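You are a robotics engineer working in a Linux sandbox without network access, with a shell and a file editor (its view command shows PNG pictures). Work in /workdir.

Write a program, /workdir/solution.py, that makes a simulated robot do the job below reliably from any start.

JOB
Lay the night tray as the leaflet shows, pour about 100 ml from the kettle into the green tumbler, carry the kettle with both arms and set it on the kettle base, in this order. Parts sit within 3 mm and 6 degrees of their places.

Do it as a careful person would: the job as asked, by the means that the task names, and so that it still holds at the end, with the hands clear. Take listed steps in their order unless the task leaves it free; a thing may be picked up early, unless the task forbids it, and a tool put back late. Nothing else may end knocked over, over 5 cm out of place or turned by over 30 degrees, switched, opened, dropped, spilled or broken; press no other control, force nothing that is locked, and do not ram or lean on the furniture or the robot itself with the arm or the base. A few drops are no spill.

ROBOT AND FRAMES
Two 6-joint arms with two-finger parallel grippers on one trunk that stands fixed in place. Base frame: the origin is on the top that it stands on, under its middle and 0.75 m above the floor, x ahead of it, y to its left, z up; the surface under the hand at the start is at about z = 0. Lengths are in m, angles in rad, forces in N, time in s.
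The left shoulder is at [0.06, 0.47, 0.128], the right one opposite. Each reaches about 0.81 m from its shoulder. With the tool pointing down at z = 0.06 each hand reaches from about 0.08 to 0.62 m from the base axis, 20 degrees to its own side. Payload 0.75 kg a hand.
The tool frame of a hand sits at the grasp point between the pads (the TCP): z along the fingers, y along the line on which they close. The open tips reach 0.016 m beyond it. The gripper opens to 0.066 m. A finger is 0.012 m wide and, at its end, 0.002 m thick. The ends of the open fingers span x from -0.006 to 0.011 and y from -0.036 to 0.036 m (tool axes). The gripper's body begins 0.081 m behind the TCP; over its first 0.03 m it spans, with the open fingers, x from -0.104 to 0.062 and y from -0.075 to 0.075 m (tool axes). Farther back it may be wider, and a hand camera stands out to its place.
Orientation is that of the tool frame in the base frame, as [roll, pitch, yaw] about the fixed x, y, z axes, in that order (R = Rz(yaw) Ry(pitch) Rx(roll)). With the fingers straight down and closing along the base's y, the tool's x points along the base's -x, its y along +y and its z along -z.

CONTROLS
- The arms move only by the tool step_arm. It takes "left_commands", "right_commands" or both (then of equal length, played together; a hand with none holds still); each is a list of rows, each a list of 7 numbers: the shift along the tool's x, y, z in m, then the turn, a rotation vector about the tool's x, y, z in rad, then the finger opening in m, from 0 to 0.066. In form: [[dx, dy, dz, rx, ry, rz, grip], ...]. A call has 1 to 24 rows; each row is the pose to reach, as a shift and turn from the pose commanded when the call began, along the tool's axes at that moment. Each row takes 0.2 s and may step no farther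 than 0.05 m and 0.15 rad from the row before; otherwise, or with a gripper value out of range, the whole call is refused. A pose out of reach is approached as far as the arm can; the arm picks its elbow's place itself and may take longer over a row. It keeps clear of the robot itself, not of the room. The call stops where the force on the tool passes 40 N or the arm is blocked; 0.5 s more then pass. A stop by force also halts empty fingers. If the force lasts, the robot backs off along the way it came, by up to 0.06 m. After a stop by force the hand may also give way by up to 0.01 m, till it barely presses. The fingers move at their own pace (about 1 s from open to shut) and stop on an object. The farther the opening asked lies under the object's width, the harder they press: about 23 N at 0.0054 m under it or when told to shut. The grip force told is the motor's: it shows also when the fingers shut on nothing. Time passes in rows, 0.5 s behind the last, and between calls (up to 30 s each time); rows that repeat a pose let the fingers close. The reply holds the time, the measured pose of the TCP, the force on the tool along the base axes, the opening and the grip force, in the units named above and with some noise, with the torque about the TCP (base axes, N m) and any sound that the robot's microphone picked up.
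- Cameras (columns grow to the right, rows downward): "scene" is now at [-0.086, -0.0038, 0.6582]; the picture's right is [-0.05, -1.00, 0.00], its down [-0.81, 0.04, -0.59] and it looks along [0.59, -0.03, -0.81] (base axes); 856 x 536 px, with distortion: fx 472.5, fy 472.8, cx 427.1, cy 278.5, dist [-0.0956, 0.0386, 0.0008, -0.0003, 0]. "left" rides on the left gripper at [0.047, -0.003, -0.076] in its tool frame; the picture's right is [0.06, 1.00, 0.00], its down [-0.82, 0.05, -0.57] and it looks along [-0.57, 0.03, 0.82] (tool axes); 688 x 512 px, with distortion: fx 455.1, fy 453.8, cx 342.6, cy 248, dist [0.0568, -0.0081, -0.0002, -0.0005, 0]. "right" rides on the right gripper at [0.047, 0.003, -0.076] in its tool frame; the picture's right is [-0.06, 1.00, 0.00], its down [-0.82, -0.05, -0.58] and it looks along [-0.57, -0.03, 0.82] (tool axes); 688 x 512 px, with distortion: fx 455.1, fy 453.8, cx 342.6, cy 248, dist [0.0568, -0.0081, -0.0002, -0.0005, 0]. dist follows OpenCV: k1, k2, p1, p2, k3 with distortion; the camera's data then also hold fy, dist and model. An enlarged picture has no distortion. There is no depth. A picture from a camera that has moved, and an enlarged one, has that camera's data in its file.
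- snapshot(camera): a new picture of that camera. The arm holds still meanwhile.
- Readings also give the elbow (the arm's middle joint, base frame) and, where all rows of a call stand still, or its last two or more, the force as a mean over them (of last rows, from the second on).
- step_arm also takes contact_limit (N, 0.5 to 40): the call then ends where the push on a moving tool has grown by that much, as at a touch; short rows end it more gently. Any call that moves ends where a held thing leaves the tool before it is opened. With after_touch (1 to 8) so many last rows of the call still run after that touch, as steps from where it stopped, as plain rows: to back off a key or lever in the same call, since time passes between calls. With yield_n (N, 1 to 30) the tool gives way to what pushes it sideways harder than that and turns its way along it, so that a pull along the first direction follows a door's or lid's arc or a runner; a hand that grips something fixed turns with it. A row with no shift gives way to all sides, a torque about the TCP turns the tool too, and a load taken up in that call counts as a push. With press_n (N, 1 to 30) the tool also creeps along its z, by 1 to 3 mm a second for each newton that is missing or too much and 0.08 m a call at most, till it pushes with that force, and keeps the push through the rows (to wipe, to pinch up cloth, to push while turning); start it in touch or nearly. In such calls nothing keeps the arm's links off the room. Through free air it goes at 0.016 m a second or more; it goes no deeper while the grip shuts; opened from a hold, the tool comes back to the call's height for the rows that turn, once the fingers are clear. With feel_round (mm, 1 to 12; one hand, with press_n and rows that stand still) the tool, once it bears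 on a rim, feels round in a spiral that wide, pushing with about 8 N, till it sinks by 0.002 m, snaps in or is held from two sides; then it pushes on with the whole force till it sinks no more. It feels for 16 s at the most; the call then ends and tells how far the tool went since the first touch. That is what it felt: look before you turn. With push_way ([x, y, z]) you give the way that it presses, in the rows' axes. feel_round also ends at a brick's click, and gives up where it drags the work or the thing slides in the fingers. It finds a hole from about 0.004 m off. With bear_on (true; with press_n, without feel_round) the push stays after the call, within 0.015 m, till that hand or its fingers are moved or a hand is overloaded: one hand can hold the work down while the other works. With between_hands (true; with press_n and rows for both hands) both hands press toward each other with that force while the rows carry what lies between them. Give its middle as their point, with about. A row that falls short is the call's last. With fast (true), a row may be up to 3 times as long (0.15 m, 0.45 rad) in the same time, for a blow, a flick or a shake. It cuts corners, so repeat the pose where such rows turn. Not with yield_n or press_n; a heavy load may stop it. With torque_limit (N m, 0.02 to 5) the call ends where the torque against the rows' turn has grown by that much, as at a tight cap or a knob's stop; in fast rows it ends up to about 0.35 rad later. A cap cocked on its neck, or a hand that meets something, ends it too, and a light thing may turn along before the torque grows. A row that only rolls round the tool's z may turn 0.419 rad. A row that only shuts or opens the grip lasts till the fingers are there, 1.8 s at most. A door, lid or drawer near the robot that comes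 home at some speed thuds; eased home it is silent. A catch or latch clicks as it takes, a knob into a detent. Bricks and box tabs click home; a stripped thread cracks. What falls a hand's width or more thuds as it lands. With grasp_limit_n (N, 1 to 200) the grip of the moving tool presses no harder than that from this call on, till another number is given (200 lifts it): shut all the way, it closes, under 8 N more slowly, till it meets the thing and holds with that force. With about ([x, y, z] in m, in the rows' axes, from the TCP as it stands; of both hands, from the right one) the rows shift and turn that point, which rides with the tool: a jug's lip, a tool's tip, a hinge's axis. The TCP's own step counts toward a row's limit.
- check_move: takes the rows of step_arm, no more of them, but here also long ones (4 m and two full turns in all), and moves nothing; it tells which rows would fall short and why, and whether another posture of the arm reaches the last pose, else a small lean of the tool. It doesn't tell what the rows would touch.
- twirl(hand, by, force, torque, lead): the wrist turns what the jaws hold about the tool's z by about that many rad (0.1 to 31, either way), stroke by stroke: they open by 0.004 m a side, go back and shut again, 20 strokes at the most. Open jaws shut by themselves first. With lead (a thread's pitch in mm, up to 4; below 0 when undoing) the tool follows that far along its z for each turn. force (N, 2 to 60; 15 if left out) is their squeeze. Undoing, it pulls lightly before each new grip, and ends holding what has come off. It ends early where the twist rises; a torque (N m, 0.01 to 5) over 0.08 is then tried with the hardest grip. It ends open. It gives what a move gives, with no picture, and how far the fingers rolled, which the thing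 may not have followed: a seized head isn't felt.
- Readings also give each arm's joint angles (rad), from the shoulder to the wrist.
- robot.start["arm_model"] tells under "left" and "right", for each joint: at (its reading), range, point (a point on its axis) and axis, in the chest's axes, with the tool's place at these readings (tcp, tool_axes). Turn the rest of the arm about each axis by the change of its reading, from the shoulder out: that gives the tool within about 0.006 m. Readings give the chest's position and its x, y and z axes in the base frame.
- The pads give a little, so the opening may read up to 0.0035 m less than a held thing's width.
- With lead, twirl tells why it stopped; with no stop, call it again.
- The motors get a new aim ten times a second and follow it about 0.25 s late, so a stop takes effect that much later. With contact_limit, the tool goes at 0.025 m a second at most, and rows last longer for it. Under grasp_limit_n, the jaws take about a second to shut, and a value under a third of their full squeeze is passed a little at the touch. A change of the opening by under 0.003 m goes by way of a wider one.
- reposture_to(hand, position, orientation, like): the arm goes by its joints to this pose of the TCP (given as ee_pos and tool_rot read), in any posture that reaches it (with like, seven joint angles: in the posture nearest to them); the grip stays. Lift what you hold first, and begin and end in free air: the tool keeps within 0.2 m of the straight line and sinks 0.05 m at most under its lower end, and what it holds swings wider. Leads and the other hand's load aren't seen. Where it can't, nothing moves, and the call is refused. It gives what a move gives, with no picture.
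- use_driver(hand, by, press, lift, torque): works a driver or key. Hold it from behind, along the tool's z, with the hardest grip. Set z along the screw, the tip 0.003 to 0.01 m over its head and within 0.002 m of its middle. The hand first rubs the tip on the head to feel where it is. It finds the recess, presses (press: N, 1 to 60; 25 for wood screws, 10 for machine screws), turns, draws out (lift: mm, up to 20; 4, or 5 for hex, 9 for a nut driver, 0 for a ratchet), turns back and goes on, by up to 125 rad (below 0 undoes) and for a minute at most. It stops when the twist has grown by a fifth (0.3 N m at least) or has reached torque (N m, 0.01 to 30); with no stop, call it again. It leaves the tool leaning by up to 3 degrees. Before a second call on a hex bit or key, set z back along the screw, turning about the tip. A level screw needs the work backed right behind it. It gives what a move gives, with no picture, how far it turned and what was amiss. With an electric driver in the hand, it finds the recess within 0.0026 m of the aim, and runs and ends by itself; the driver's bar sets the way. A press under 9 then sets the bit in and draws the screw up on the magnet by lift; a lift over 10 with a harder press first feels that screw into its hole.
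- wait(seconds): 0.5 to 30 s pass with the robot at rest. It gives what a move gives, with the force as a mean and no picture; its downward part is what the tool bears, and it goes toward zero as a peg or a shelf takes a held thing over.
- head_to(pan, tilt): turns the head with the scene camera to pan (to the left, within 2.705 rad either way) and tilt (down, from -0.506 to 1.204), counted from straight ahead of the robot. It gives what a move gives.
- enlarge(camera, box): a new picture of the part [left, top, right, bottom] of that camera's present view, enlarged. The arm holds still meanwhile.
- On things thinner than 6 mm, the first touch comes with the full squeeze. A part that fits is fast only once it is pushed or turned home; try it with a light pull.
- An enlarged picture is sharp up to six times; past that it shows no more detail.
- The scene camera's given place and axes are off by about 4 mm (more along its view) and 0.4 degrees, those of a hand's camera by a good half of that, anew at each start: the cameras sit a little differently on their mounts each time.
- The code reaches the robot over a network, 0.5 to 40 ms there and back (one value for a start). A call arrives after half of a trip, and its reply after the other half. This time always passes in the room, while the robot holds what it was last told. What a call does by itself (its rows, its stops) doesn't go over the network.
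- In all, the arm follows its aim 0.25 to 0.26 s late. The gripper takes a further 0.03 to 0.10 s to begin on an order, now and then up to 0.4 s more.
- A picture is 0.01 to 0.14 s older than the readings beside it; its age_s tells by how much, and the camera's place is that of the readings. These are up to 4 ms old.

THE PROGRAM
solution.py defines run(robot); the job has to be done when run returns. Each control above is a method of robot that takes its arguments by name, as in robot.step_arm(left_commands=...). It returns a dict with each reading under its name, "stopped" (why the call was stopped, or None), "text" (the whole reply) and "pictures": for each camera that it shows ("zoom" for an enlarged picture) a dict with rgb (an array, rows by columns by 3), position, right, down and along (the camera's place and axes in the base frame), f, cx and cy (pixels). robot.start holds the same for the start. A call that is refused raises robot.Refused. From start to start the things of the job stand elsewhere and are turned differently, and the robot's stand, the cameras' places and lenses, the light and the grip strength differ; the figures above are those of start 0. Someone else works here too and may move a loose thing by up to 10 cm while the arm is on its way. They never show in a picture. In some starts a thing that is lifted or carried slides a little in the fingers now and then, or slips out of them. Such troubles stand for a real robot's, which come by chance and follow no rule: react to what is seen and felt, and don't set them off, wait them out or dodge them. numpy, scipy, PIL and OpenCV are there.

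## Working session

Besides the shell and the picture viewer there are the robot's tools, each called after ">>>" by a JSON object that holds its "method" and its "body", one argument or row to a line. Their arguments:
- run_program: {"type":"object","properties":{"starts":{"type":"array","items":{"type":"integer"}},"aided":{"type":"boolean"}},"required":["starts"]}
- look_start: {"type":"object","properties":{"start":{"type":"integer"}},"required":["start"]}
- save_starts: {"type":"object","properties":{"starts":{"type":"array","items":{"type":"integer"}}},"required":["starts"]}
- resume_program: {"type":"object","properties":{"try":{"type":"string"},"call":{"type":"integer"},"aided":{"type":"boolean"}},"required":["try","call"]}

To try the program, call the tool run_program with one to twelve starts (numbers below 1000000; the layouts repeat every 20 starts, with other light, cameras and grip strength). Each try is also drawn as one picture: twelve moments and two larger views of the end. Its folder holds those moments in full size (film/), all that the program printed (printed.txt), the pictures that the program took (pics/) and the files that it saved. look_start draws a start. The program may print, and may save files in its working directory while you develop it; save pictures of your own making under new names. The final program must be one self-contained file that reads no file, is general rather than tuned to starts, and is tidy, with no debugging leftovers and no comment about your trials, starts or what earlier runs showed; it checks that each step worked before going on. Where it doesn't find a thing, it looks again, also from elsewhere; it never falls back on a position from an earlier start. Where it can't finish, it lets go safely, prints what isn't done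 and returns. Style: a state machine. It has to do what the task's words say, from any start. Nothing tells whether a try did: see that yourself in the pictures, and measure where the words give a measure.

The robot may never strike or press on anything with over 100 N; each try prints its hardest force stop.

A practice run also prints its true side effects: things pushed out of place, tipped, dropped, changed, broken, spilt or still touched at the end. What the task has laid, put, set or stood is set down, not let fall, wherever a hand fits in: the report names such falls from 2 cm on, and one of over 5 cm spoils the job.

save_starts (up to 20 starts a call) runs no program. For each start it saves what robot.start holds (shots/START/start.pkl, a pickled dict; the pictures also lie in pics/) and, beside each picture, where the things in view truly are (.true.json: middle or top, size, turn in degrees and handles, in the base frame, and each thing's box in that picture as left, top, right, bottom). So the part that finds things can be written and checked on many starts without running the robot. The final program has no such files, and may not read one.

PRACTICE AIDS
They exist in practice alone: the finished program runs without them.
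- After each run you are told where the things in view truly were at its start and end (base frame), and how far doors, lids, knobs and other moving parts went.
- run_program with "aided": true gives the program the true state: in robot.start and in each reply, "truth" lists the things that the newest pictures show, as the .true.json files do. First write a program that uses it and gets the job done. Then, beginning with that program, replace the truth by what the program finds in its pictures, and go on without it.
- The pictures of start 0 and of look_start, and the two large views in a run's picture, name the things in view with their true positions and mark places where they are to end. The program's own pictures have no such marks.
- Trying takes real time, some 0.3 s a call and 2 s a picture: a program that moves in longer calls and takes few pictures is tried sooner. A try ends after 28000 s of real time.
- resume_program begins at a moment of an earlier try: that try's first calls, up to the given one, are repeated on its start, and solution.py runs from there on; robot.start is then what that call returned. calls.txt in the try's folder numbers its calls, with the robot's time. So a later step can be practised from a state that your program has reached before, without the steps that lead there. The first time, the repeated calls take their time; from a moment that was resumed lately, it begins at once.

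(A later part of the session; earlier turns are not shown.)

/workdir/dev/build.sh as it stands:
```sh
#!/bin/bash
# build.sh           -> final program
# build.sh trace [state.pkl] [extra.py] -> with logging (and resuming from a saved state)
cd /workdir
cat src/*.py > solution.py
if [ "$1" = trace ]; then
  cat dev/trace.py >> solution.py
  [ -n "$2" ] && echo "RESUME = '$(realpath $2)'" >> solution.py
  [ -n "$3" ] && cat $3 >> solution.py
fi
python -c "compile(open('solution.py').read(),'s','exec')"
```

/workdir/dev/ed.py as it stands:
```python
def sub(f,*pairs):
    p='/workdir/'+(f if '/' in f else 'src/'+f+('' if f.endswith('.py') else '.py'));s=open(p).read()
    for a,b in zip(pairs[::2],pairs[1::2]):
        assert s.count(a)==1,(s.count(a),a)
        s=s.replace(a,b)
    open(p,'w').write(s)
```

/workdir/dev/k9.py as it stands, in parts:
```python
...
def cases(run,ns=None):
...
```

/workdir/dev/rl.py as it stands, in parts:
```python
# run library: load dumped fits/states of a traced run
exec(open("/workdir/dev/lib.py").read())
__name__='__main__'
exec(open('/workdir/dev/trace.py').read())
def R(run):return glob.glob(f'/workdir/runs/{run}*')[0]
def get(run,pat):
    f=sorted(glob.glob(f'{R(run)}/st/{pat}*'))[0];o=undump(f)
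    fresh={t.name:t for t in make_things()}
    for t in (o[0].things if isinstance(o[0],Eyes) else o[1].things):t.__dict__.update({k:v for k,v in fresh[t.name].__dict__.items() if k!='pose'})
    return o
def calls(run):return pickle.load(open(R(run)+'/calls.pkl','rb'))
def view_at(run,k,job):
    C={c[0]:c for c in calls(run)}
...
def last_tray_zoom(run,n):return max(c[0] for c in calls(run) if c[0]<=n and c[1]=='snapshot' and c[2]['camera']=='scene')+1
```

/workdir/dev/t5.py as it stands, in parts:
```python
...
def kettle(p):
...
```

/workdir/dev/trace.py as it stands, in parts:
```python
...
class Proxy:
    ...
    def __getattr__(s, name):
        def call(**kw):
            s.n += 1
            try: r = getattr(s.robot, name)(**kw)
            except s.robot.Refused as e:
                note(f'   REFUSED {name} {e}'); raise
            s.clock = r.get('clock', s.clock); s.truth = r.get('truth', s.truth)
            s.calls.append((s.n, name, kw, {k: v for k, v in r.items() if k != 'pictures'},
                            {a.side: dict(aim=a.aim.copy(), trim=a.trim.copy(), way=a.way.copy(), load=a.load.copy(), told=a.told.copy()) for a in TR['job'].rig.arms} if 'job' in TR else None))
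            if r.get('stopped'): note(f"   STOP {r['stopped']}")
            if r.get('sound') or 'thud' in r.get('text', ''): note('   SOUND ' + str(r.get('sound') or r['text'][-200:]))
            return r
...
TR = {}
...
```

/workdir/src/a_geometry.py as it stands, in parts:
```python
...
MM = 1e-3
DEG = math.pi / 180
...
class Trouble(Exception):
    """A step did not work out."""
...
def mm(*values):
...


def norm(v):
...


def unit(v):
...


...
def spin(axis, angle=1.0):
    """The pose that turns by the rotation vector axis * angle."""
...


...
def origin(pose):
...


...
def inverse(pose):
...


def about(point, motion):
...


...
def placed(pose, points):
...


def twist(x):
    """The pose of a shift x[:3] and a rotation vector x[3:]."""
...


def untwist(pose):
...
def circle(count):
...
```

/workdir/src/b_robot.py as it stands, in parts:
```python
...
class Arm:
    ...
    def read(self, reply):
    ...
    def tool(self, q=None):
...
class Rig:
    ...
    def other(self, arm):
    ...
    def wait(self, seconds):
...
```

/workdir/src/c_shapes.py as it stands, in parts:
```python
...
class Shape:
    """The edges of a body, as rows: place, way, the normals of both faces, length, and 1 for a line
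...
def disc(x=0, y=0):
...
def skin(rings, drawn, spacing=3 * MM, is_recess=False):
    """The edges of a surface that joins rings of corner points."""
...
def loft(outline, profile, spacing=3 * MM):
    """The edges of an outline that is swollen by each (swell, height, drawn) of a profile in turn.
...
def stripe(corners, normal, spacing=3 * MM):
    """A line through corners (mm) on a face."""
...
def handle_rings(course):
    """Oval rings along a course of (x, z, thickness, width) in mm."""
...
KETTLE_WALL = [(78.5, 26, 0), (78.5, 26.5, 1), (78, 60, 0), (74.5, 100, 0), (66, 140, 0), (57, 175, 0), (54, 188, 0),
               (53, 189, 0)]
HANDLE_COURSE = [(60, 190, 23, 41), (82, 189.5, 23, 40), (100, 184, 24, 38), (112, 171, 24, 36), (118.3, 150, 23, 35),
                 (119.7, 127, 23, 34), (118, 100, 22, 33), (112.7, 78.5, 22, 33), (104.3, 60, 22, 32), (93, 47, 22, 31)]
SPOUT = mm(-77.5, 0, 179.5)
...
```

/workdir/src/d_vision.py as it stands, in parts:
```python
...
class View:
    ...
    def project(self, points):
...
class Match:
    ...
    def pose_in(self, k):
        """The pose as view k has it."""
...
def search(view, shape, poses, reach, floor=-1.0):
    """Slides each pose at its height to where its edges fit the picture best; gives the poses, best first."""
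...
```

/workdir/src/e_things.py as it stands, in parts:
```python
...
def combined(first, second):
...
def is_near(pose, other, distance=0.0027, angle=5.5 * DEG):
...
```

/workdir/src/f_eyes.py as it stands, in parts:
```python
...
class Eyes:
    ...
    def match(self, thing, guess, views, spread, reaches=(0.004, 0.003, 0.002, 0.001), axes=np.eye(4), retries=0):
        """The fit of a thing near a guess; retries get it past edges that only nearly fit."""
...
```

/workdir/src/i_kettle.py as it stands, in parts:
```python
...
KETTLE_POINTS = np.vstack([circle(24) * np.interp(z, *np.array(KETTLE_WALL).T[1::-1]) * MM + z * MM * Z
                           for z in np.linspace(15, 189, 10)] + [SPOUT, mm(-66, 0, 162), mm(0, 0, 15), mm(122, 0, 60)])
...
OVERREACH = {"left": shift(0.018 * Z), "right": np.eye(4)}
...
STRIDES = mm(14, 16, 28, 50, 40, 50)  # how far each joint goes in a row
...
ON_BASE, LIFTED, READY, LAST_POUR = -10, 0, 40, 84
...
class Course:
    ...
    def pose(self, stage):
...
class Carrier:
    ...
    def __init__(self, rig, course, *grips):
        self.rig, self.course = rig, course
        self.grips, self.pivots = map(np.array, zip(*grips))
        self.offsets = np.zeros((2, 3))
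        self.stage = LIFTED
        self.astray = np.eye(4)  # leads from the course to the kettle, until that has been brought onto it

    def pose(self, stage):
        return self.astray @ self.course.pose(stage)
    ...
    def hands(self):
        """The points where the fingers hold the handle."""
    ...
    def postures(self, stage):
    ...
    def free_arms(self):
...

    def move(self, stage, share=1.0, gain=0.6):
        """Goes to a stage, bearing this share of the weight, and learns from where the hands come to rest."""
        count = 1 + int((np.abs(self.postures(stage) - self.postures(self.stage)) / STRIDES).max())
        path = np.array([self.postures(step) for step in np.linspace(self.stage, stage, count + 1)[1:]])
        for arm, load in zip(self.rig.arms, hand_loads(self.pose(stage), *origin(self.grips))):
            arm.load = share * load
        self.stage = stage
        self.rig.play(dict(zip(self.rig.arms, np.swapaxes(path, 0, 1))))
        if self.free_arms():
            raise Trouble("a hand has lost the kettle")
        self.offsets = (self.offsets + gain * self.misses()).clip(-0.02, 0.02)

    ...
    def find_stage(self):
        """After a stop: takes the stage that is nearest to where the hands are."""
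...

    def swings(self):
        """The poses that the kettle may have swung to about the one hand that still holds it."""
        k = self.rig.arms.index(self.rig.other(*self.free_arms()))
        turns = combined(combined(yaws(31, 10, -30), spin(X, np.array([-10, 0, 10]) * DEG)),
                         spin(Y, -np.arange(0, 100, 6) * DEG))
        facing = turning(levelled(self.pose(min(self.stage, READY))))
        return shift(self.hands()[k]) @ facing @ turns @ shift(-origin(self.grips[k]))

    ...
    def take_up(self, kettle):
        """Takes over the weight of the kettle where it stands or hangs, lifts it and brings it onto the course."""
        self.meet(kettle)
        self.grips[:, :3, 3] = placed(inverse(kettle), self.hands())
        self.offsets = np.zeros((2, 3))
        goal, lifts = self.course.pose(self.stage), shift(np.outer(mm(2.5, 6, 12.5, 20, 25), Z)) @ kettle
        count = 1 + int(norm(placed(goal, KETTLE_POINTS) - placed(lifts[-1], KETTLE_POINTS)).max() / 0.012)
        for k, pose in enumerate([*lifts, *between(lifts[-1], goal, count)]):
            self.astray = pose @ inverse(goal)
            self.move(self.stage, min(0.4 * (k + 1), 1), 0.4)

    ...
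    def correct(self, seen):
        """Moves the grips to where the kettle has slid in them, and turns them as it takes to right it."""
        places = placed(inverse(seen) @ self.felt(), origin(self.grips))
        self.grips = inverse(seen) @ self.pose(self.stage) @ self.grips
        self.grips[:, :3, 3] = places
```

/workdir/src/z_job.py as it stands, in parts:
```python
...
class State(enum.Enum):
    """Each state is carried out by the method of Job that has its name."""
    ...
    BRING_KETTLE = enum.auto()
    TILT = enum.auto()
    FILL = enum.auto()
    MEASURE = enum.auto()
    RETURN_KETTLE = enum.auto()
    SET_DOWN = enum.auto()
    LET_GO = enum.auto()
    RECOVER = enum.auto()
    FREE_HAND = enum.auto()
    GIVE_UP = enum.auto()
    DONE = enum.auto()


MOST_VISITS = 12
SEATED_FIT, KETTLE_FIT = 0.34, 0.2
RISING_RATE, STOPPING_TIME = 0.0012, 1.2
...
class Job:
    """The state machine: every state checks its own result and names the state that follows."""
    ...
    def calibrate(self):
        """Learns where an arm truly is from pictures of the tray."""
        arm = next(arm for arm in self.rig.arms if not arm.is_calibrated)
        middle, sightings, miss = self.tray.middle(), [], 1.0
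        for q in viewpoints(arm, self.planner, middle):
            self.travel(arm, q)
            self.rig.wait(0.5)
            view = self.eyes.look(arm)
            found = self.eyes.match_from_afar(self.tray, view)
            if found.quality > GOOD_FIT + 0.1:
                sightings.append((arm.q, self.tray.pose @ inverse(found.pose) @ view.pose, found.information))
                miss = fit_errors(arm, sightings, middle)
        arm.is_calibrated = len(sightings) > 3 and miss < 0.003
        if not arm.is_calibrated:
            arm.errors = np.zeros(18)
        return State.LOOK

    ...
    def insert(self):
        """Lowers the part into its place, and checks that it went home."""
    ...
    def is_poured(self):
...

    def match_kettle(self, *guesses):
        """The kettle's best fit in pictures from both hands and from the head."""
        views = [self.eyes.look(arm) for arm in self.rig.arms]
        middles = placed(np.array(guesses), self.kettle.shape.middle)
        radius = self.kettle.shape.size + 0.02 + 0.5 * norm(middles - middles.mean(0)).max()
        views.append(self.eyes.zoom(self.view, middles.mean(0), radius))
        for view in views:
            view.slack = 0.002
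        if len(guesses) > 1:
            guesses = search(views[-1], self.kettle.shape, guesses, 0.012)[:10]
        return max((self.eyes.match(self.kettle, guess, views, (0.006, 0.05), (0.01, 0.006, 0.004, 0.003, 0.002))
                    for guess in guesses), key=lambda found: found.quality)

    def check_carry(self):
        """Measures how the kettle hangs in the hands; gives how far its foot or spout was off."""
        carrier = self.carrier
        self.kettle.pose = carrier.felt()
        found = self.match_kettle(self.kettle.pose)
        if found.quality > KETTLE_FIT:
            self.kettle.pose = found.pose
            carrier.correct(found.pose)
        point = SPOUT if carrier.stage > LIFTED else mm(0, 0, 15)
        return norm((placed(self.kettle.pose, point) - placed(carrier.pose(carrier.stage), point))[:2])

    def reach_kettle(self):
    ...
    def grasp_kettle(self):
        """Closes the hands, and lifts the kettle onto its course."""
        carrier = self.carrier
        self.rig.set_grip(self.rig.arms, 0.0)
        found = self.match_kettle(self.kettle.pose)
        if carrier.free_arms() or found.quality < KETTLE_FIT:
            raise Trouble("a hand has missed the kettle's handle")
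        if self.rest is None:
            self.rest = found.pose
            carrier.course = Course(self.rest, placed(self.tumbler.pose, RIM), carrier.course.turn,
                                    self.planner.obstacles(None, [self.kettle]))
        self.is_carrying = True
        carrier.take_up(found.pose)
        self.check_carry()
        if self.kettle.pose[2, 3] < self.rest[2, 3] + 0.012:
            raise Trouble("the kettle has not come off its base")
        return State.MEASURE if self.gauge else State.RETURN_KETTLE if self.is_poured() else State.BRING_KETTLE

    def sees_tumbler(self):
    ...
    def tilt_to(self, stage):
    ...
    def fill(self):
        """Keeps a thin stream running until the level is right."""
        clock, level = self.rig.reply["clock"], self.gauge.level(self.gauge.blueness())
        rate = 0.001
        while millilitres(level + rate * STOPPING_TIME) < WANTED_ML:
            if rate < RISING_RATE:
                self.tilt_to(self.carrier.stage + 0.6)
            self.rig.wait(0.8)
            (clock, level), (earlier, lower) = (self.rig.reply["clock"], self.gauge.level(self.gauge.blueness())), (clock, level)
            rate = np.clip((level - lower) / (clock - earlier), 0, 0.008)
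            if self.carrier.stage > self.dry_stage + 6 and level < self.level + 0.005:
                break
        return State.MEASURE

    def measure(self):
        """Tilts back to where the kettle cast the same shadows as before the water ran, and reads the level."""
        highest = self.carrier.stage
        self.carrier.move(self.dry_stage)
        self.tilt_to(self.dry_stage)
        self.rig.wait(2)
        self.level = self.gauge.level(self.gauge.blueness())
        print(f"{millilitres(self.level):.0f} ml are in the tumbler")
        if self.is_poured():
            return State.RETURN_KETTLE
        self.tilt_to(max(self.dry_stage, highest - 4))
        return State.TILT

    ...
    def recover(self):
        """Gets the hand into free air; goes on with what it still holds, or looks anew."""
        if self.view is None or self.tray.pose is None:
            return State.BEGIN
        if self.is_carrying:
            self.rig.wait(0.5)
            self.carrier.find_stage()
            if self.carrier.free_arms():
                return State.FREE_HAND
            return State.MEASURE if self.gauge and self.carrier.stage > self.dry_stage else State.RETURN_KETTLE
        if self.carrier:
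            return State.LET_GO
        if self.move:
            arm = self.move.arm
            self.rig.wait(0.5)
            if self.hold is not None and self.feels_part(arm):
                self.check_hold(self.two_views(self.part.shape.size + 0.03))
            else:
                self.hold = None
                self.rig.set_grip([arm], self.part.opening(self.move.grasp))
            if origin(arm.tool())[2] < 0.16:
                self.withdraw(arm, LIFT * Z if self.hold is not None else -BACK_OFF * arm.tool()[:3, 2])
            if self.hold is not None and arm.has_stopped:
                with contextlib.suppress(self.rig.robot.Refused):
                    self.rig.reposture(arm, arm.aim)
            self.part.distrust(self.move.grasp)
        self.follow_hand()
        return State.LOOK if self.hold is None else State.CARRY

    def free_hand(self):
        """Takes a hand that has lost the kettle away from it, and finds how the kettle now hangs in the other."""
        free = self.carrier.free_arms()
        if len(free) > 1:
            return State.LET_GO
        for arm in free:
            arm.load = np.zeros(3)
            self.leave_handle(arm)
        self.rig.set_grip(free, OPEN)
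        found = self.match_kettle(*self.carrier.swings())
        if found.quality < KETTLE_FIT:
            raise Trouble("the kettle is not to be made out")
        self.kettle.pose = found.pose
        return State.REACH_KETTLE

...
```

View /workdir/v/a.png

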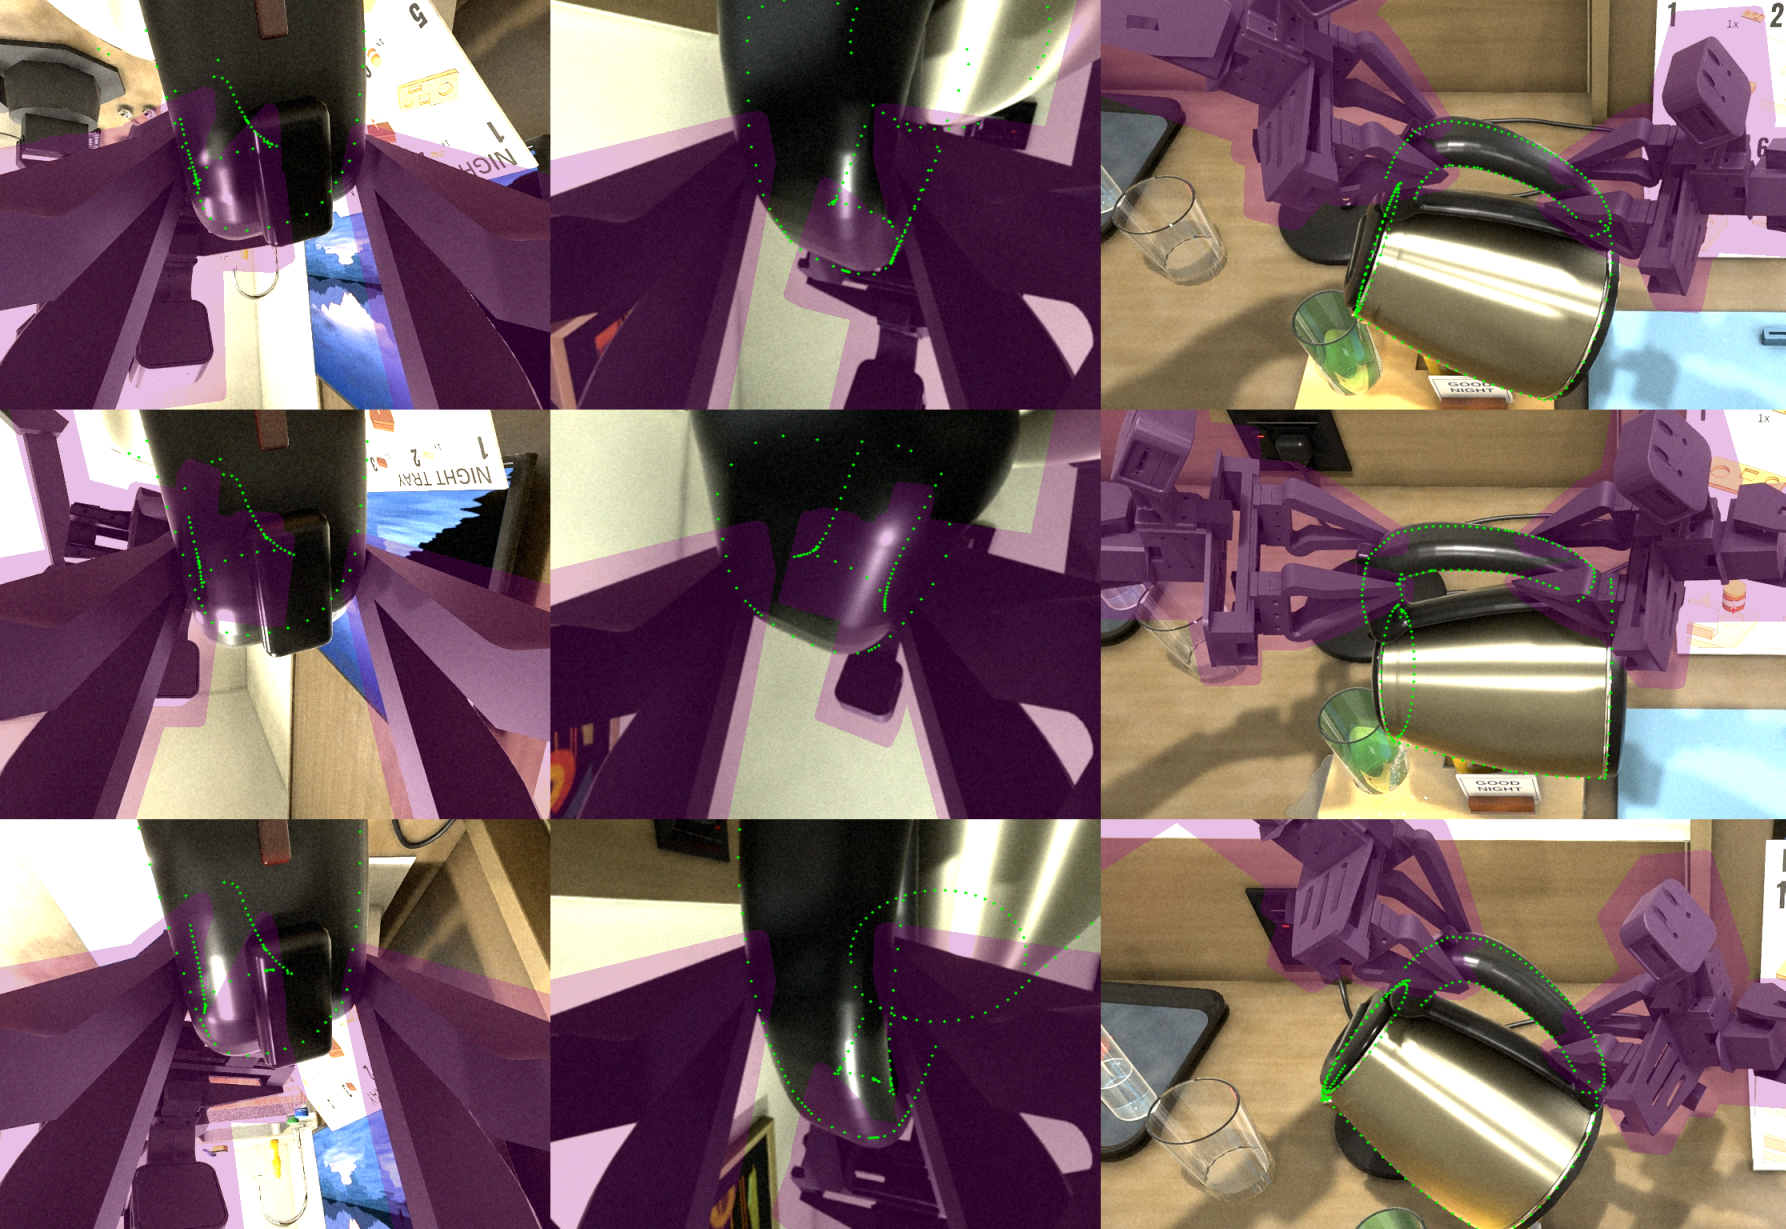

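```bash
cd /workdir; sed -n 1,60p src/c_shapes.py; cat > /tmp/z.py <<'E'
import sys; sys.argv=['x']
exec(open('/workdir/dev/k9.py').read())
ims=[]
for n,eyes,thing,felt,views,true in cases('019_start77',[339,349,362]):
    m=eyes.match(thing,true,views,(0.003,0.02),(0.004,0.003,0.002)); v=views[2]; pose=m.pose_in(2)
    im=np.clip(v.rgb[:,:,::-1]*min(4,190/v.rgb.mean()),0,255).astype(np.uint8); row=[]
    for zc,rings in((190,[(50,189),(46,196),(36,200)]),(20,[(78.5,26),(77,20),(73,15)])):
        big=cv2.resize(im,None,fx=3,fy=3,interpolation=cv2.INTER_CUBIC)
        for (r,z),c in zip(rings,[(0,255,0),(0,0,255),(255,255,0)]):
            for u in v.project(placed(pose,circle(40)*r*MM+z*MM*Z)): cv2.circle(big,(int(u[0]*3+1),int(u[1]*3+1)),2,c,-1)
        u=(v.project(placed(pose,mm(0,0,zc)))*3).astype(int); big=np.pad(big,((400,400),(400,400),(0,0))); row.append(big[u[1]+400-380:u[1]+400+380,u[0]+400-160:u[0]+400+160])
    ims+=row
cv2.imwrite('/workdir/v/a.png',np.hstack(ims))
E
python /tmp/z.py
```

```text
# ---------------------------------------------------------------------------------- shapes

class Shape:
    """The edges of a body, as rows: place, way, the normals of both faces, length, and 1 for a line
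    that shows wherever it is in sight or 0 for one that shows only as part of the outline."""

    def __init__(self, *rows):
        rows = np.vstack(rows)
        self.points, self.ways, self.first, self.second = (rows[:, k:k + 3] for k in (0, 3, 6, 9))
        self.lengths, self.drawn = rows[:, 12], rows[:, 13] > 0
        self.middle = (self.points.min(0) + self.points.max(0)) / 2
        self.size = norm(self.points - self.middle).max()

    def shown(self, eye):
        """Which edge points show from this place."""
        sight = unit(eye - self.points)
        first, second = dot(self.first, sight), dot(self.second, sight)
        return np.flatnonzero((first * second < 0) | (self.drawn & (np.maximum(first, second) > 0.15)))


def edge(start, end, first, second, drawn=True, spacing=3 * MM):
    count = max(1, round(norm(end - start) / spacing))
    places = start + (np.arange(count)[:, None] + 0.5) / count * (end - start)
    return np.c_[places, np.tile(np.r_[unit(end - start), first, second, norm(end - start) / count, drawn], (count, 1))]


def moved(rows, pose):
    return np.c_[placed(pose, rows[:, :3]), turned(pose, rows[:, 3:12].reshape(-1, 3)).reshape(-1, 9), rows[:, 12:]]


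def oblong(length, width, x=0, y=0, steps=1):
    """Corners (mm) of a rectangle, and the ways they move as it swells; with steps it swells round."""
    corners = np.array([(x + a * length / 2, y + b * width / 2, 0) for a, b in ((1, 1), (-1, 1), (-1, -1), (1, -1))])
    if steps == 1:
        return corners, circle(4) * math.sqrt(2)
    angle = (np.arange(4)[:, None] + np.linspace(0, 1, steps)).ravel() * math.pi / 2
    return np.repeat(corners, steps, 0), np.stack([np.cos(angle), np.sin(angle), 0 * angle], -1)


def disc(x=0, y=0):
    return np.tile([x, y, 0.0], (48, 1)), circle(48)


def skin(rings, drawn, spacing=3 * MM, is_recess=False):
    """The edges of a surface that joins rings of corner points."""
    around = np.roll(rings, -1, 1) - rings
    faces = unit(np.cross(around[:-1] + around[1:], np.diff(rings, axis=0)))
    axes = unit(np.cross(rings, around).sum(1))[:, None] + 0 * rings
    layers = [axes[0], *faces, faces[-1]] if is_recess else [-axes[0], *faces, axes[-1]]
    rows = []
    for j, k in np.ndindex(rings.shape[:2]):
        rows.append(edge(rings[j, k], rings[j, k] + around[j, k], layers[j][k], layers[j + 1][k], drawn[j], spacing))
        if j and not is_recess:
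            sides = faces[j - 1, k - 1], faces[j - 1, k]
            rows.append(edge(rings[j - 1, k], rings[j, k], *sides, dot(*sides) < 0.75, spacing))
    return np.vstack(rows)


def loft(outline, profile, spacing=3 * MM):
    """The edges of an outline that is swollen by each (swell, height, drawn) of a profile in turn.
```

View /workdir/v/a.png

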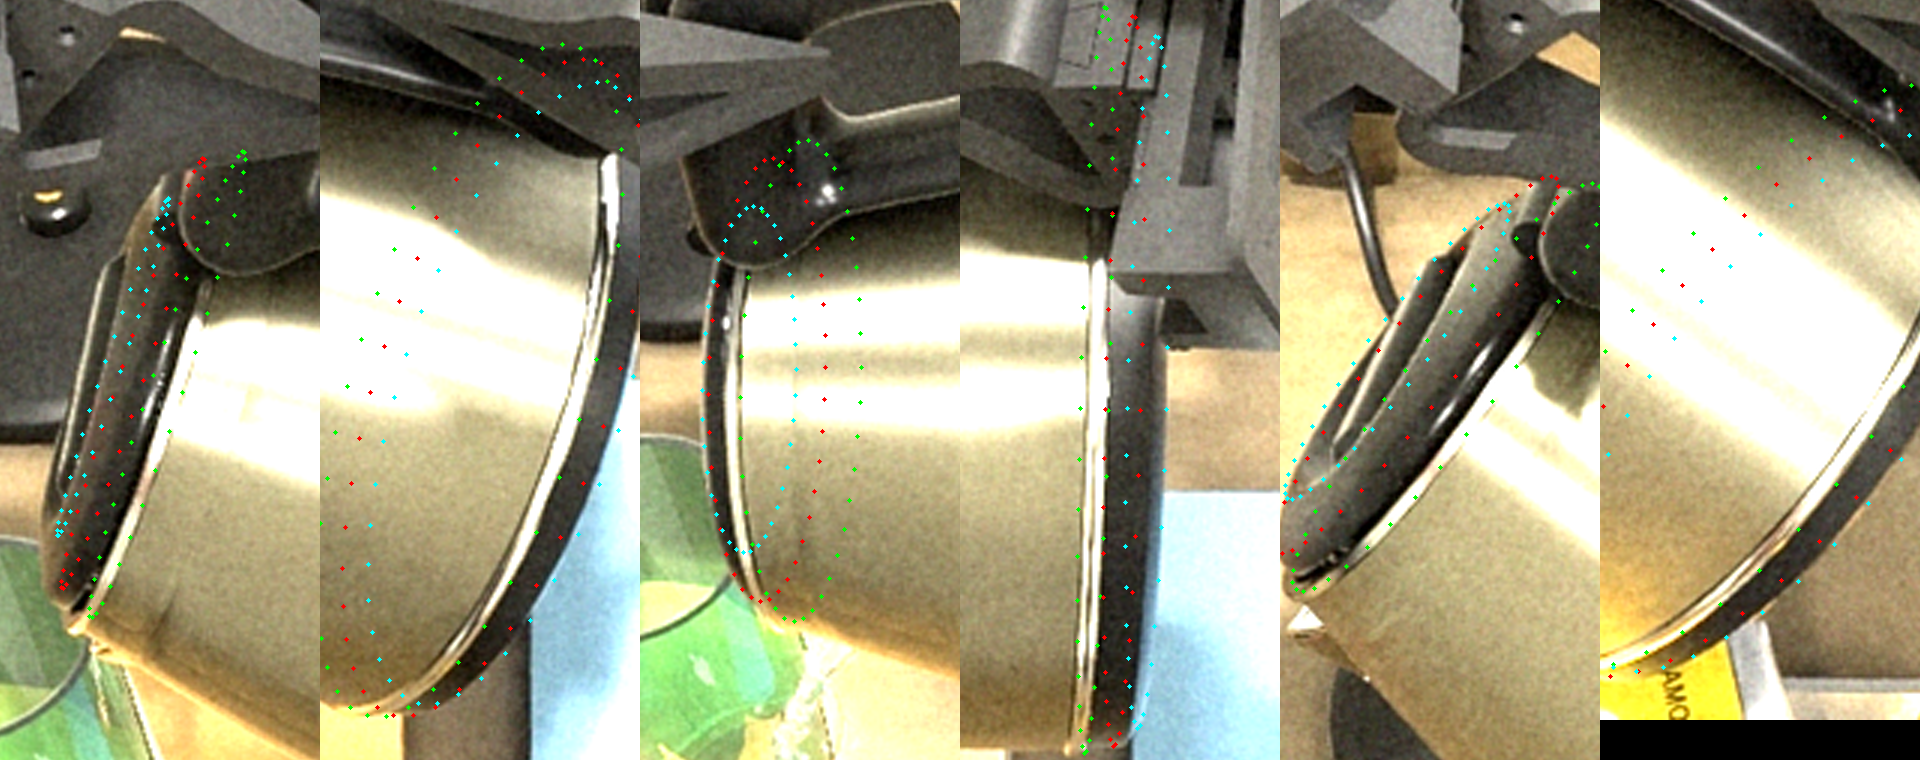

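```bash
cd /workdir; cat > dev/k10.py <<'E'
# kettle fit variants vs truth
import sys; args=sys.argv[1:]; sys.argv=['x']
exec(open('/workdir/dev/k9.py').read())
def variant(k):
    wall = loft(disc(), KETTLE_WALL, 8 * MM)[48:]
    rows=[wall[(wall[:, 0] < 0.04) | (np.abs(wall[:, 2] - 0.107) > 0.078)], skin(handle_rings(HANDLE_COURSE), [0] * 10, 5 * MM)[16:-16], stripe([(-50, -21, 181), SPOUT / MM, (-50, 21, 181)], Z)]
    if k in(0,3): rows.append(loft(disc(), [(50, 189, 1), (50, 188, 0)], 8 * MM)[:48])
    if k in(1,2): rows.append(loft(disc(), [(51.5, 189, 1), (50, 194, 0), (46, 197, 0), (25, 200, 0)], 8 * MM))
    if k in(2,3): rows.append(loft(disc(), [(74, 15, 0), (76, 17, 0), (76, 25, 0)], 8 * MM)[:-48])
    return Shape(*rows)
def err(true,pose): return norm(placed(true,KETTLE_POINTS)-placed(pose,KETTLE_POINTS)).max()*1e3
CASES=[]
for run in args:
    run,*ns=run.split(':'); CASES+=[(run,*c) for c in cases(run,[int(n) for n in ns])]
def wide(eyes,thing,felt,views,reach,top,mode):
    arms=eyes.rig.arms; hands=np.array([origin(x.tool()@inverse(OVERREACH[x.side])) for x in arms])
    rolls=about(hands[0],spin(unit(hands[1]-hands[0]),np.arange(-15,16,5)*DEG))
    guesses=combined(rolls,np.concatenate([about(h,spin(felt[:3,1] if mode==0 else x.tool()[:3,1],np.arange(-36,37,2)*DEG))@felt for h,x in zip(hands,arms)]))
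    gs=search(views[-1],thing.shape,guesses,reach)[:top]
    return [eyes.match(thing,g,views,(0.004,0.035),(0.006,0.004,0.003,0.002)) for g in gs]
if __name__=='__main__':
  for k in range(4):
    sh=variant(k); out=[]
    for run,n,eyes,thing,felt,views,true in CASES:
        thing.shape=sh
        m=eyes.match(thing,felt,views,(0.006,0.05),(0.01,0.006,0.004,0.003,0.002)); s=f'{n}: {err(true,felt):.0f}>{err(true,m.pose):.0f}/{m.quality:.2f}'
        if err(true,felt)>12:
            for mode in (0,1):
                b=max(wide(eyes,thing,felt,views,0.003,12,mode),key=lambda f:f.quality); s+=f' w{err(true,b.pose):.0f}/{b.quality:.2f}'
        out.append(s)
    print(k,' | '.join(out),flush=True)
E
python dev/k10.py 019_start77:326:339:349:362:371; python dev/k10.py 016_start60 016_start62 016_start79 016_start68:325:339:342:345:349:400:404:408:412:420
```

```text
0 326: 4>5/0.49 | 339: 87>87/0.30 w4/0.51 w16/0.50 | 349: 89>93/0.32 w41/0.47 w15/0.44 | 362: 83>78/0.32 w21/0.51 w18/0.54 | 371: 105>96/0.30 w24/0.45 w14/0.52
1 326: 4>6/0.51 | 339: 87>86/0.30 w4/0.51 w10/0.45 | 349: 89>92/0.32 w42/0.43 w14/0.46 | 362: 83>76/0.30 w21/0.45 w9/0.48 | 371: 105>98/0.30 w27/0.44 w14/0.48
2 326: 4>6/0.48 | 339: 87>89/0.28 w17/0.43 w11/0.45 | 349: 89>91/0.30 w20/0.39 w9/0.46 | 362: 83>78/0.27 w24/0.42 w8/0.43 | 371: 105>101/0.28 w34/0.38 w21/0.45
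3 326: 4>5/0.47 | 339: 87>84/0.31 w17/0.44 w14/0.44 | 349: 89>90/0.30 w23/0.42 w10/0.42 | 362: 83>78/0.28 w17/0.45 w11/0.45 | 371: 105>102/0.27 w31/0.38 w14/0.45
0 259: 2>3/0.49 | 267: 4>4/0.51 | 280: 13>11/0.46 w8/0.47 w8/0.48 | 398: 11>6/0.53 | 402: 5>6/0.55 | 410: 4>4/0.54 | 283: 2>3/0.49 | 291: 5>2/0.49 | 304: 5>3/0.55 | 418: 5>5/0.47 | 422: 5>6/0.50 | 430: 6>3/0.50 | 317: 2>4/0.51 | 325: 6>6/0.53 | 338: 7>5/0.50 | 464: 8>6/0.53 | 472: 7>4/0.53 | 339: 22>19/0.42 w22/0.44 w9/0.45
1 259: 2>4/0.52 | 267: 4>4/0.51 | 280: 13>6/0.47 w6/0.47 w6/0.46 | 398: 11>4/0.51 | 402: 5>4/0.52 | 410: 4>3/0.50 | 283: 2>5/0.46 | 291: 5>5/0.50 | 304: 5>4/0.54 | 418: 5>8/0.47 | 422: 5>7/0.49 | 430: 6>4/0.50 | 317: 2>4/0.48 | 325: 6>7/0.54 | 338: 7>5/0.47 | 464: 8>7/0.51 | 472: 7>7/0.50 | 339: 22>21/0.41 w13/0.42 w11/0.44
2 259: 2>6/0.43 | 267: 4>3/0.46 | 280: 13>7/0.46 w6/0.44 w6/0.45 | 398: 11>6/0.40 | 402: 5>4/0.47 | 410: 4>7/0.42 | 283: 2>4/0.40 | 291: 5>4/0.46 | 304: 5>3/0.49 | 418: 5>8/0.40 | 422: 5>8/0.47 | 430: 6>2/0.40 | 317: 2>2/0.37 | 325: 6>6/0.47 | 338: 7>4/0.45 | 464: 8>10/0.41 | 472: 7>5/0.44 | 339: 22>19/0.36 w11/0.41 w11/0.43
3 259: 2>5/0.40 | 267: 4>6/0.46 | 280: 13>10/0.45 w11/0.43 w7/0.45 | 398: 11>6/0.42 | 402: 5>6/0.51 | 410: 4>5/0.42 | 283: 2>4/0.38 | 291: 5>6/0.45 | 304: 5>3/0.50 | 418: 5>4/0.44 | 422: 5>6/0.48 | 430: 6>4/0.38 | 317: 2>3/0.38 | 325: 6>4/0.49 | 338: 7>4/0.48 | 464: 8>9/0.43 | 472: 7>6/0.44 | 339: 22>19/0.37 w22/0.42 w9/0.43
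```

```bash
cd /workdir; cat > dev/k11.py <<'E'
import sys,time
src=open('/workdir/dev/k10.py').read(); exec(src[:src.index("if __name__")])
for k in (0,1):
  sh=variant(k); out=[]; E=[]; t=time.time()
  for run,n,eyes,thing,felt,views,true in CASES:
    thing.shape=sh
    m=eyes.match(thing,felt,views,(0.006,0.05),(0.01,0.006,0.004,0.003,0.002))
    fits=wide(eyes,thing,felt,views,0.003,12,1); b=max(fits,key=lambda f:f.quality); c=b if b.quality>m.quality+0.02 else m
    r=eyes.match(thing,c.pose,views,(0.004,0.035),(0.006,0.004,0.003,0.002),retries=10)
    top=sorted(fits,key=lambda f:-f.quality)[:4]; av=top[0].pose@twist(np.mean([untwist(inverse(top[0].pose)@f.pose) for f in top],0))
    e=[err(true,p) for p in(felt,m.pose,b.pose,c.pose,r.pose,av)]; E.append(e); out.append(f'{n}:'+'/'.join(f'{x:.0f}' for x in e))
  print(k,' '.join(out),'\n  median',np.median(E,0),'mean',np.mean(E,0),f'{(time.time()-t)/len(CASES):.1f}s',flush=True)
E
python dev/k11.py 019_start77:326:339:349:362:371 018_start77:349:359:372:381 & python dev/k11.py 016_start60 016_start62 016_start79 016_start63 016_start64 016_start74 016_start68:325:339:342:345:349; wait
```

```text
0 326:4/5/9/9/8/5 339:87/87/16/16/16/12 349:89/93/15/15/6/13 362:83/78/18/18/18/8 371:105/96/14/14/13/16 349:164/162/168/168/170/168 359:163/165/164/164/163/165 372:170/167/161/167/168/166 381:170/169/169/169/170/173 
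  median [105.   96.1  18.   18.   18.2  16. ] mean [115.1 113.6  81.5  82.1  81.3  80.8] 1.6s
1 326:4/6/7/6/6/6 339:87/86/10/10/20/12 349:89/92/14/14/7/13 362:83/76/9/9/7/7 371:105/98/14/14/9/14 349:164/160/163/163/162/164 359:163/165/159/159/159/165 372:170/167/159/167/162/163 381:170/169/174/169/171/172 
  median [105.   98.   14.4  14.4  19.6  13.9] mean [115.1 113.2  78.8  78.9  78.2  79.4] 1.7s
0 259:2/3/7/7/5/4 267:4/4/4/4/8/4 280:13/11/8/11/8/11 398:11/6/3/6/6/8 402:5/6/9/6/7/5 410:4/4/11/4/4/5 283:2/3/8/3/2/5 291:5/2/9/2/2/6 304:5/3/4/3/3/3 418:5/5/11/11/9/10 422:5/6/9/6/7/7 430:6/3/3/3/3/4 317:2/4/5/4/5/7 325:6/6/5/6/6/4 338:7/5/4/5/4/4 464:8/6/11/6/6/10 472:7/4/12/4/5/6 242:2/3/4/3/3/4 250:4/4/5/4/4/4 263:8/6/7/6/7/6 377:13/8/2/8/6/4 381:8/6/5/6/5/6 385:5/4/3/4/4/6 393:4/5/5/5/5/3 261:1/2/10/2/2/8 269:3/3/9/9/11/3 282:11/10/15/10/12/11 405:6/2/11/11/5/6 409:2/2/10/2/3/7 413:3/4/7/4/5/8 421:6/3/4/3/4/2 254:0/2/2/2/3/3 262:3/4/9/4/4/3 275:5/5/4/5/6/4 395:14/9/10/10/11/7 399:8/2/12/12/11/10 403:2/5/2/5/2/4 407:4/3/7/3/2/3 415:4/3/9/9/9/6 431:4/3/4/3/3/3 442:3/3/2/3/3/3 450:3/1/2/2/3/3 455:2/1/1/1/1/4 459:3/2/10/2/3/4 463:2/1/6/1/1/5 471:2/2/2/2/3/2 339:22/19/9/9/12/13 
  median [4.4 3.9 6.5 4.4 4.5 4.6] mean [5.4 4.5 6.7 5.2 5.1 5.6] 1.3s
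1 259:2/4/5/4/4/4 267:4/4/4/4/4/4 280:13/6/6/6/6/6 398:11/4/4/4/3/5 402:5/4/10/4/5/5 410:4/3/9/3/5/5 283:2/5/10/10/10/6 291:5/5/8/5/3/8 304:5/4/3/4/3/3 418:5/8/12/12/11/9 422:5/7/4/7/8/5 430:6/4/6/4/4/6 317:2/4/14/14/12/8 325:6/7/8/7/6/5 338:7/5/4/5/3/6 464:8/7/7/7/7/8 472:7/7/12/12/12/8 242:2/6/3/6/5/3 250:4/6/6/6/6/5 263:8/7/6/6/8/7 377:13/8/5/8/5/4 381:8/7/7/7/5/6 385:5/5/4/5/5/5 393:4/6/4/6/6/4 261:1/2/7/7/7/6 269:3/3/11/3/4/6 282:11/10/7/7/7/10 405:6/3/7/3/5/10 409:2/3/10/10/11/7 413:3/4/3/3/6/4 421:6/2/4/2/5/2 254:0/2/2/2/3/3 262:3/2/3/3/4/2 275:5/2/4/2/6/3 395:14/8/11/11/10/8 399:8/4/11/4/4/9 403:2/2/3/2/3/5 407:4/3/10/3/5/9 415:4/3/10/3/4/6 431:4/4/6/4/4/4 442:3/2/11/2/2/5 450:3/3/3/3/3/5 455:2/3/3/3/3/5 459:3/3/8/3/4/4 463:2/3/11/3/2/6 471:2/1/7/1/5/5 339:22/21/11/11/13/12 
  median [4.4 4.2 6.8 4.4 4.8 5.4] mean [5.4 4.9 7.  5.4 5.6 5.7] 1.0s
```

```bash
cd /workdir; python - <<'E'
import sys; sys.path.insert(0,'dev')
from ed import sub
sub('src/i_kettle.py',
'''        self.astray = np.eye(4)  # leads from the course to the kettle, until that has been brought onto it
''','''        self.astray = np.eye(4)  # leads from the course to the kettle, until that has been brought onto it
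        self.widths = self.taken_at = None
''',
'''        count = 1 + int((np.abs(self.postures(stage) - self.postures(self.stage)) / STRIDES).max())
        path = np.array([self.postures(step) for step in np.linspace(self.stage, stage, count + 1)[1:]])
''','''        aims = np.array([arm.aim for arm in self.rig.arms])
        count, lag = 1 + int((np.abs(self.postures(stage) - aims) / STRIDES).max()), aims - self.postures(self.stage)
        path = np.array([self.postures(stage + rest * (self.stage - stage)) + rest * lag
                         for rest in np.linspace(1, 0, count + 1)[1:]])
''',
'''        if self.free_arms():
            raise Trouble("a hand has lost the kettle")
        self.offsets''','''        self.feel()
        self.offsets''',
'''    def move(self, stage, share=1.0, gain=0.6):''','''    def feel(self):
        """Makes sure that the fingers' openings have not jumped, as they do when the handle slides."""
        before, self.widths = self.widths, np.array([arm.width for arm in self.rig.arms])
        if self.free_arms():
            raise Trouble("a hand has lost the kettle")
        if before is not None and self.stage > LIFTED and np.abs(self.widths - before).max() > 0.0008:
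            raise Trouble("the kettle has slid in the hands")

    def is_loose(self):
        return norm(origin(self.grips) - self.taken_at).max() > 0.015

    def move(self, stage, share=1.0, gain=0.6):''',
'''    def swings(self):''','''    def slides(self):
        """The poses that the kettle may have come to by sliding in one hand and pivoting in the other."""
        hands = self.hands()
        rolls = about(hands[0], spin(unit(hands[1] - hands[0]), np.arange(-15, 16, 5) * DEG))
        pivots = [about(hand, spin(arm.tool()[:3, 1], np.arange(-36, 37, 2) * DEG))
                  for hand, arm in zip(hands, self.rig.arms)]
        return combined(rolls, np.concatenate(pivots)) @ self.felt()

    def swings(self):''',
'''        self.grips[:, :3, 3] = placed(inverse(kettle), self.hands())
        self.offsets = np.zeros((2, 3))
''','''        self.grips[:, :3, 3] = self.taken_at = placed(inverse(kettle), self.hands())
        self.offsets, self.widths = np.zeros((2, 3)), None
''',
'''        """Moves the grips to where the kettle has slid in them, and turns them as it takes to right it."""
        places = placed(inverse(seen) @ self.felt(), origin(self.grips))
        self.grips = inverse(seen) @ self.pose(self.stage) @ self.grips
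''','''        """Moves the grips to where the kettle has slid in them; if it is only a little askew, turns them as well."""
        places = placed(inverse(seen) @ self.felt(), origin(self.grips))
        if is_near(seen, self.felt(), 0.1, 7 * DEG):
            self.grips = inverse(seen) @ self.pose(self.stage) @ self.grips
''')
sub('src/z_job.py',
'''    FREE_HAND = enum.auto()
''','''    STEADY_KETTLE = enum.auto()
    FREE_HAND = enum.auto()
''',
'SEATED_FIT, KETTLE_FIT = 0.34, 0.2','SEATED_FIT, KETTLE_FIT, SURE_KETTLE_FIT = 0.34, 0.2, 0.43',
'''    def match_kettle(self, *guesses):
        """The kettle's best fit in pictures from both hands and from the head."""
''','''    def match_kettle(self, *guesses, reach=0.012):
        """The kettle's best fit near any of the guesses, in pictures from both hands and from the head."""
''',
'''self.kettle.shape, guesses, 0.012)[:10]''','''self.kettle.shape, guesses, reach)[:12]''',
'''    def check_carry(self):''','''    def check_carry(self, has_slid=False):''',
'''        found = self.match_kettle(self.kettle.pose)
        if found.quality > KETTLE_FIT:
''','''        found = self.match_kettle(self.kettle.pose)
        if has_slid or found.quality < SURE_KETTLE_FIT:
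            slid = self.match_kettle(*carrier.slides(), reach=0.003)
            if slid.quality > found.quality + 0.03 and not is_near(slid.pose, found.pose, 0.1, 3 * DEG):
                found = slid
        if found.quality > KETTLE_FIT:
''',
'''        return State.MEASURE if self.gauge else State.RETURN_KETTLE if self.is_poured() else State.BRING_KETTLE
''','''        return self.next_with_kettle(True)

    def next_with_kettle(self, is_firm):
        """A kettle that is not held firmly goes back to its base, to be taken anew."""
        if self.gauge:
            return State.MEASURE
        return State.BRING_KETTLE if is_firm and not self.is_poured() else State.RETURN_KETTLE
''',
'''            self.rig.wait(0.8)
            (clock''','''            self.rig.wait(0.8)
            self.carrier.feel()
            (clock''',
'''        if self.is_poured():
            return State.RETURN_KETTLE
        self.tilt_to(max''','''        if self.is_poured() or self.carrier.is_loose():
            return State.RETURN_KETTLE
        self.tilt_to(max''',
'''            self.rig.wait(0.5)
            self.carrier.find_stage()
            if self.carrier.free_arms():
                return State.FREE_HAND
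            return State.MEASURE if self.gauge and self.carrier.stage > self.dry_stage else State.RETURN_KETTLE
''','''            self.carrier.find_stage()
            return State.STEADY_KETTLE
''',
'''    def free_hand(self):''','''    def steady_kettle(self):
        """Finds how the kettle hangs now, and rights it so far that no water runs."""
        carrier = self.carrier
        self.rig.wait(0.5)
        if carrier.free_arms():
            return State.FREE_HAND
        for _ in range(2):
            self.check_carry(has_slid=True)
            carrier.move(np.clip(carrier.stage, LIFTED, self.dry_stage))
        return self.next_with_kettle(not carrier.is_loose() and not any(arm.has_stopped for arm in self.rig.arms))

    def free_hand(self):''')
E
cat > /tmp/k12.py <<'E'
import sys,time
src=open('/workdir/dev/k10.py').read(); exec(src[:src.index("if __name__")])
for run,n,eyes,thing,felt,views,true in CASES:
    arms=eyes.rig.arms; hands=np.array([origin(x.tool()@inverse(OVERREACH[x.side])) for x in arms])
    rolls=about(hands[0],spin(unit(hands[1]-hands[0]),np.arange(-15,16,5)*DEG))
    guesses=combined(rolls,np.concatenate([about(h,spin(x.tool()[:3,1],np.arange(-36,37,2)*DEG))@felt for h,x in zip(hands,arms)]))
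    gs=search(views[-1],thing.shape,guesses,0.003)[:12]; s=f'{n} {err(true,felt):.0f}:'
    for sp,re_ in(((0.006,0.05),(0.01,0.006,0.004,0.003,0.002)),((0.004,0.035),(0.006,0.004,0.003,0.002)),((0.002,0.02),(0.004,0.003,0.002))):
        b=max((eyes.match(thing,g,views,sp,re_) for g in gs),key=lambda f:f.quality); s+=f' {err(true,b.pose):.0f}/{b.quality:.2f}'
    print(s)
E
dev/build.sh; python /tmp/k12.py 019_start77:339:349:362:371 016_start68:339
```

```text
339 87: 16/0.51 16/0.50 9/0.46
349 89: 24/0.46 15/0.44 24/0.43
362 83: 18/0.54 18/0.54 6/0.46
371 105: 11/0.53 14/0.52 26/0.50
339 22: 21/0.45 9/0.45 8/0.40
```

```bash
cd /workdir; sed -n '300,304p;324,328p' runs/019_start77/calls.txt | cut -c1-120; python - <<'E'
import sys; sys.path.insert(0,'dev')
from ed import sub
sub('dev/trace.py','''            s.n += 1
''','''            s.n += 1
            if time.time() - TR['t0'] > TR.get('cap', 80 * 60): raise RuntimeError('watchdog')
''')
E
cat > /tmp/p77c.py <<'E'
def patch(job):
    TR['cap'] = 14 * 60
    c = job.carrier; c.widths = None; c.taken_at = origin(c.grips).copy()
    def tilt(s):
        s.check_carry(); return State.DONE
    Job.tilt = tilt
E
dev/build.sh trace runs/019_start77/st/s0326_bring_kettle.pkl /tmp/p77c.py
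```

```text
300 492.8 s snapshot
301 492.9 s enlarge
302 493.8 s enlarge
303 502.0 s step_arm
304 506.4 s step_arm
324 526.6 s snapshot
325 526.7 s snapshot
326 526.8 s enlarge
327 527.1 s enlarge
328 528.6 s step_arm
```

>>> {"method": "resume_program", "body": {
  "try": "019_start77",
  "call": 326,
  "aided": true
}}

```text
start 77: the program ran to its end; ended at 584 s after 59 calls; force stops 0; side effects: none; picture: runs/020_start77/film.png
truly, at the start (base frame, m): bamboo night tray middle [0.26, 0.16, 0.008], turned -90.0 degrees; green tumbler middle [0.131, 0.12, 0.055], turned -68.0 degrees; camomile tin middle [0.101, 0.015, 0.031], turned 152.0 degrees; mini honey jar middle [0.379, -0.059, 0.02], turned 89.0 degrees; card holder middle [0.387, -0.258, 0.015], turned -90.0 degrees; good night card middle [0.305, -0.22, 0.038], turned -90.0 degrees; kettle middle [0.482, 0.258, 0.108], turned -93.0 degrees; kettle base middle [0.483, 0.285, 0.012], turned -93.0 degrees; kettle lid middle [0.484, 0.286, 0.192], turned to -0.0 degrees (shut 0.0, open 80.0); kettle switch middle [0.478, 0.184, 0.197], turned to 0.0 degrees (shut 0.0, open 14.0); mug middle [0.26, -0.445, 0.043], turned -125.0 degrees; lid middle [0.535, -0.62, 0.21], turned -80.0 degrees; mug middle [0.3, -0.585, 0.043], turned -140.0 degrees; sugar pot middle [0.425, -0.545, 0.021], turned -90.0 degrees; still water bottle middle [0.535, -0.62, 0.107], turned -80.0 degrees; night tray leaflet middle [0.512, -0.275, 0.133], turned -90.0 degrees
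truly, at the end (base frame, m): bamboo night tray middle [0.262, 0.159, 0.008], turned -90.0 degrees; green tumbler middle [0.261, 0.232, 0.06], turned -48.0 degrees; camomile tin middle [0.286, 0.15, 0.036], turned -180.0 degrees; mini honey jar middle [0.287, 0.073, 0.028], turned -156.0 degrees; card holder middle [0.226, 0.108, 0.02], turned 90.0 degrees; good night card middle [0.226, 0.107, 0.049], turned -90.0 degrees; kettle middle [0.485, 0.259, 0.108], turned -96.0 degrees; kettle base middle [0.483, 0.285, 0.012], turned -93.0 degrees; mug middle [0.26, -0.445, 0.043], turned -125.0 degrees; kettle lid middle [0.488, 0.286, 0.192], turned to -0.0 degrees (shut 0.0, open 80.0); kettle switch middle [0.478, 0.185, 0.197], turned to 0.0 degrees (shut 0.0, open 14.0); glass middle [0.405, 0.444, 0.05], turned -70.0 degrees; mug middle [0.3, -0.585, 0.043], turned -140.0 degrees; night tray leaflet middle [0.512, -0.275, 0.133], turned -90.0 degrees; teaspoon middle [0.2, -0.645, 0.007], turned 94.0 degrees; sugar pot middle [0.425, -0.545, 0.021], turned -90.0 degrees
truly, parts that move: kettle lid turns from 0 (shut) to 80 (open) degrees: -0 at the start, -0 to -0 on the way, -0 at the end; kettle switch turns from 0 (shut) to 14 (open) degrees: 0 at the start, 0 to 0 on the way, 0 at the end; kettle socket switch turns from 0 (shut) to 14 (open) degrees: 14 at the start, 14 to 14 on the way, 14 at the end; spray trigger turns from 0 (shut) to 20 (open) degrees: -0 at the start, -0 to -0 on the way, -0 at the end
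bring_kettle: the kettle has slid in the hands
run
    self.state = getattr(self, self.state.name.lower())()
                 ~~~~~~~~~~~~~~~~~~~~~~~~~~~~~~~~~~~~~~^^
  File "solution.py", line 2463, in wrapped
    try: return f(s)
                ~^^^
  File "solution.py", line 1886, in choose
    return State.DONE if self.kettle_is_home() and self.is_poured() else State.REACH_KETTLE
                         ~~~~~~~~~~~~~~~~~~~^^
  File "solution.py", line 2066, in kettle_is_home
    return found.quality > GOOD_FIT and norm(origin(found.pose) - self.kettle_at_first) < 0.0045
                                             ~~~~~~~~~~~~~~~~~~~^~~~~~~~~~~~~~~~~~~~~~
ValueError: operands could not be broadcast together with shapes (3,) (4,4)
```

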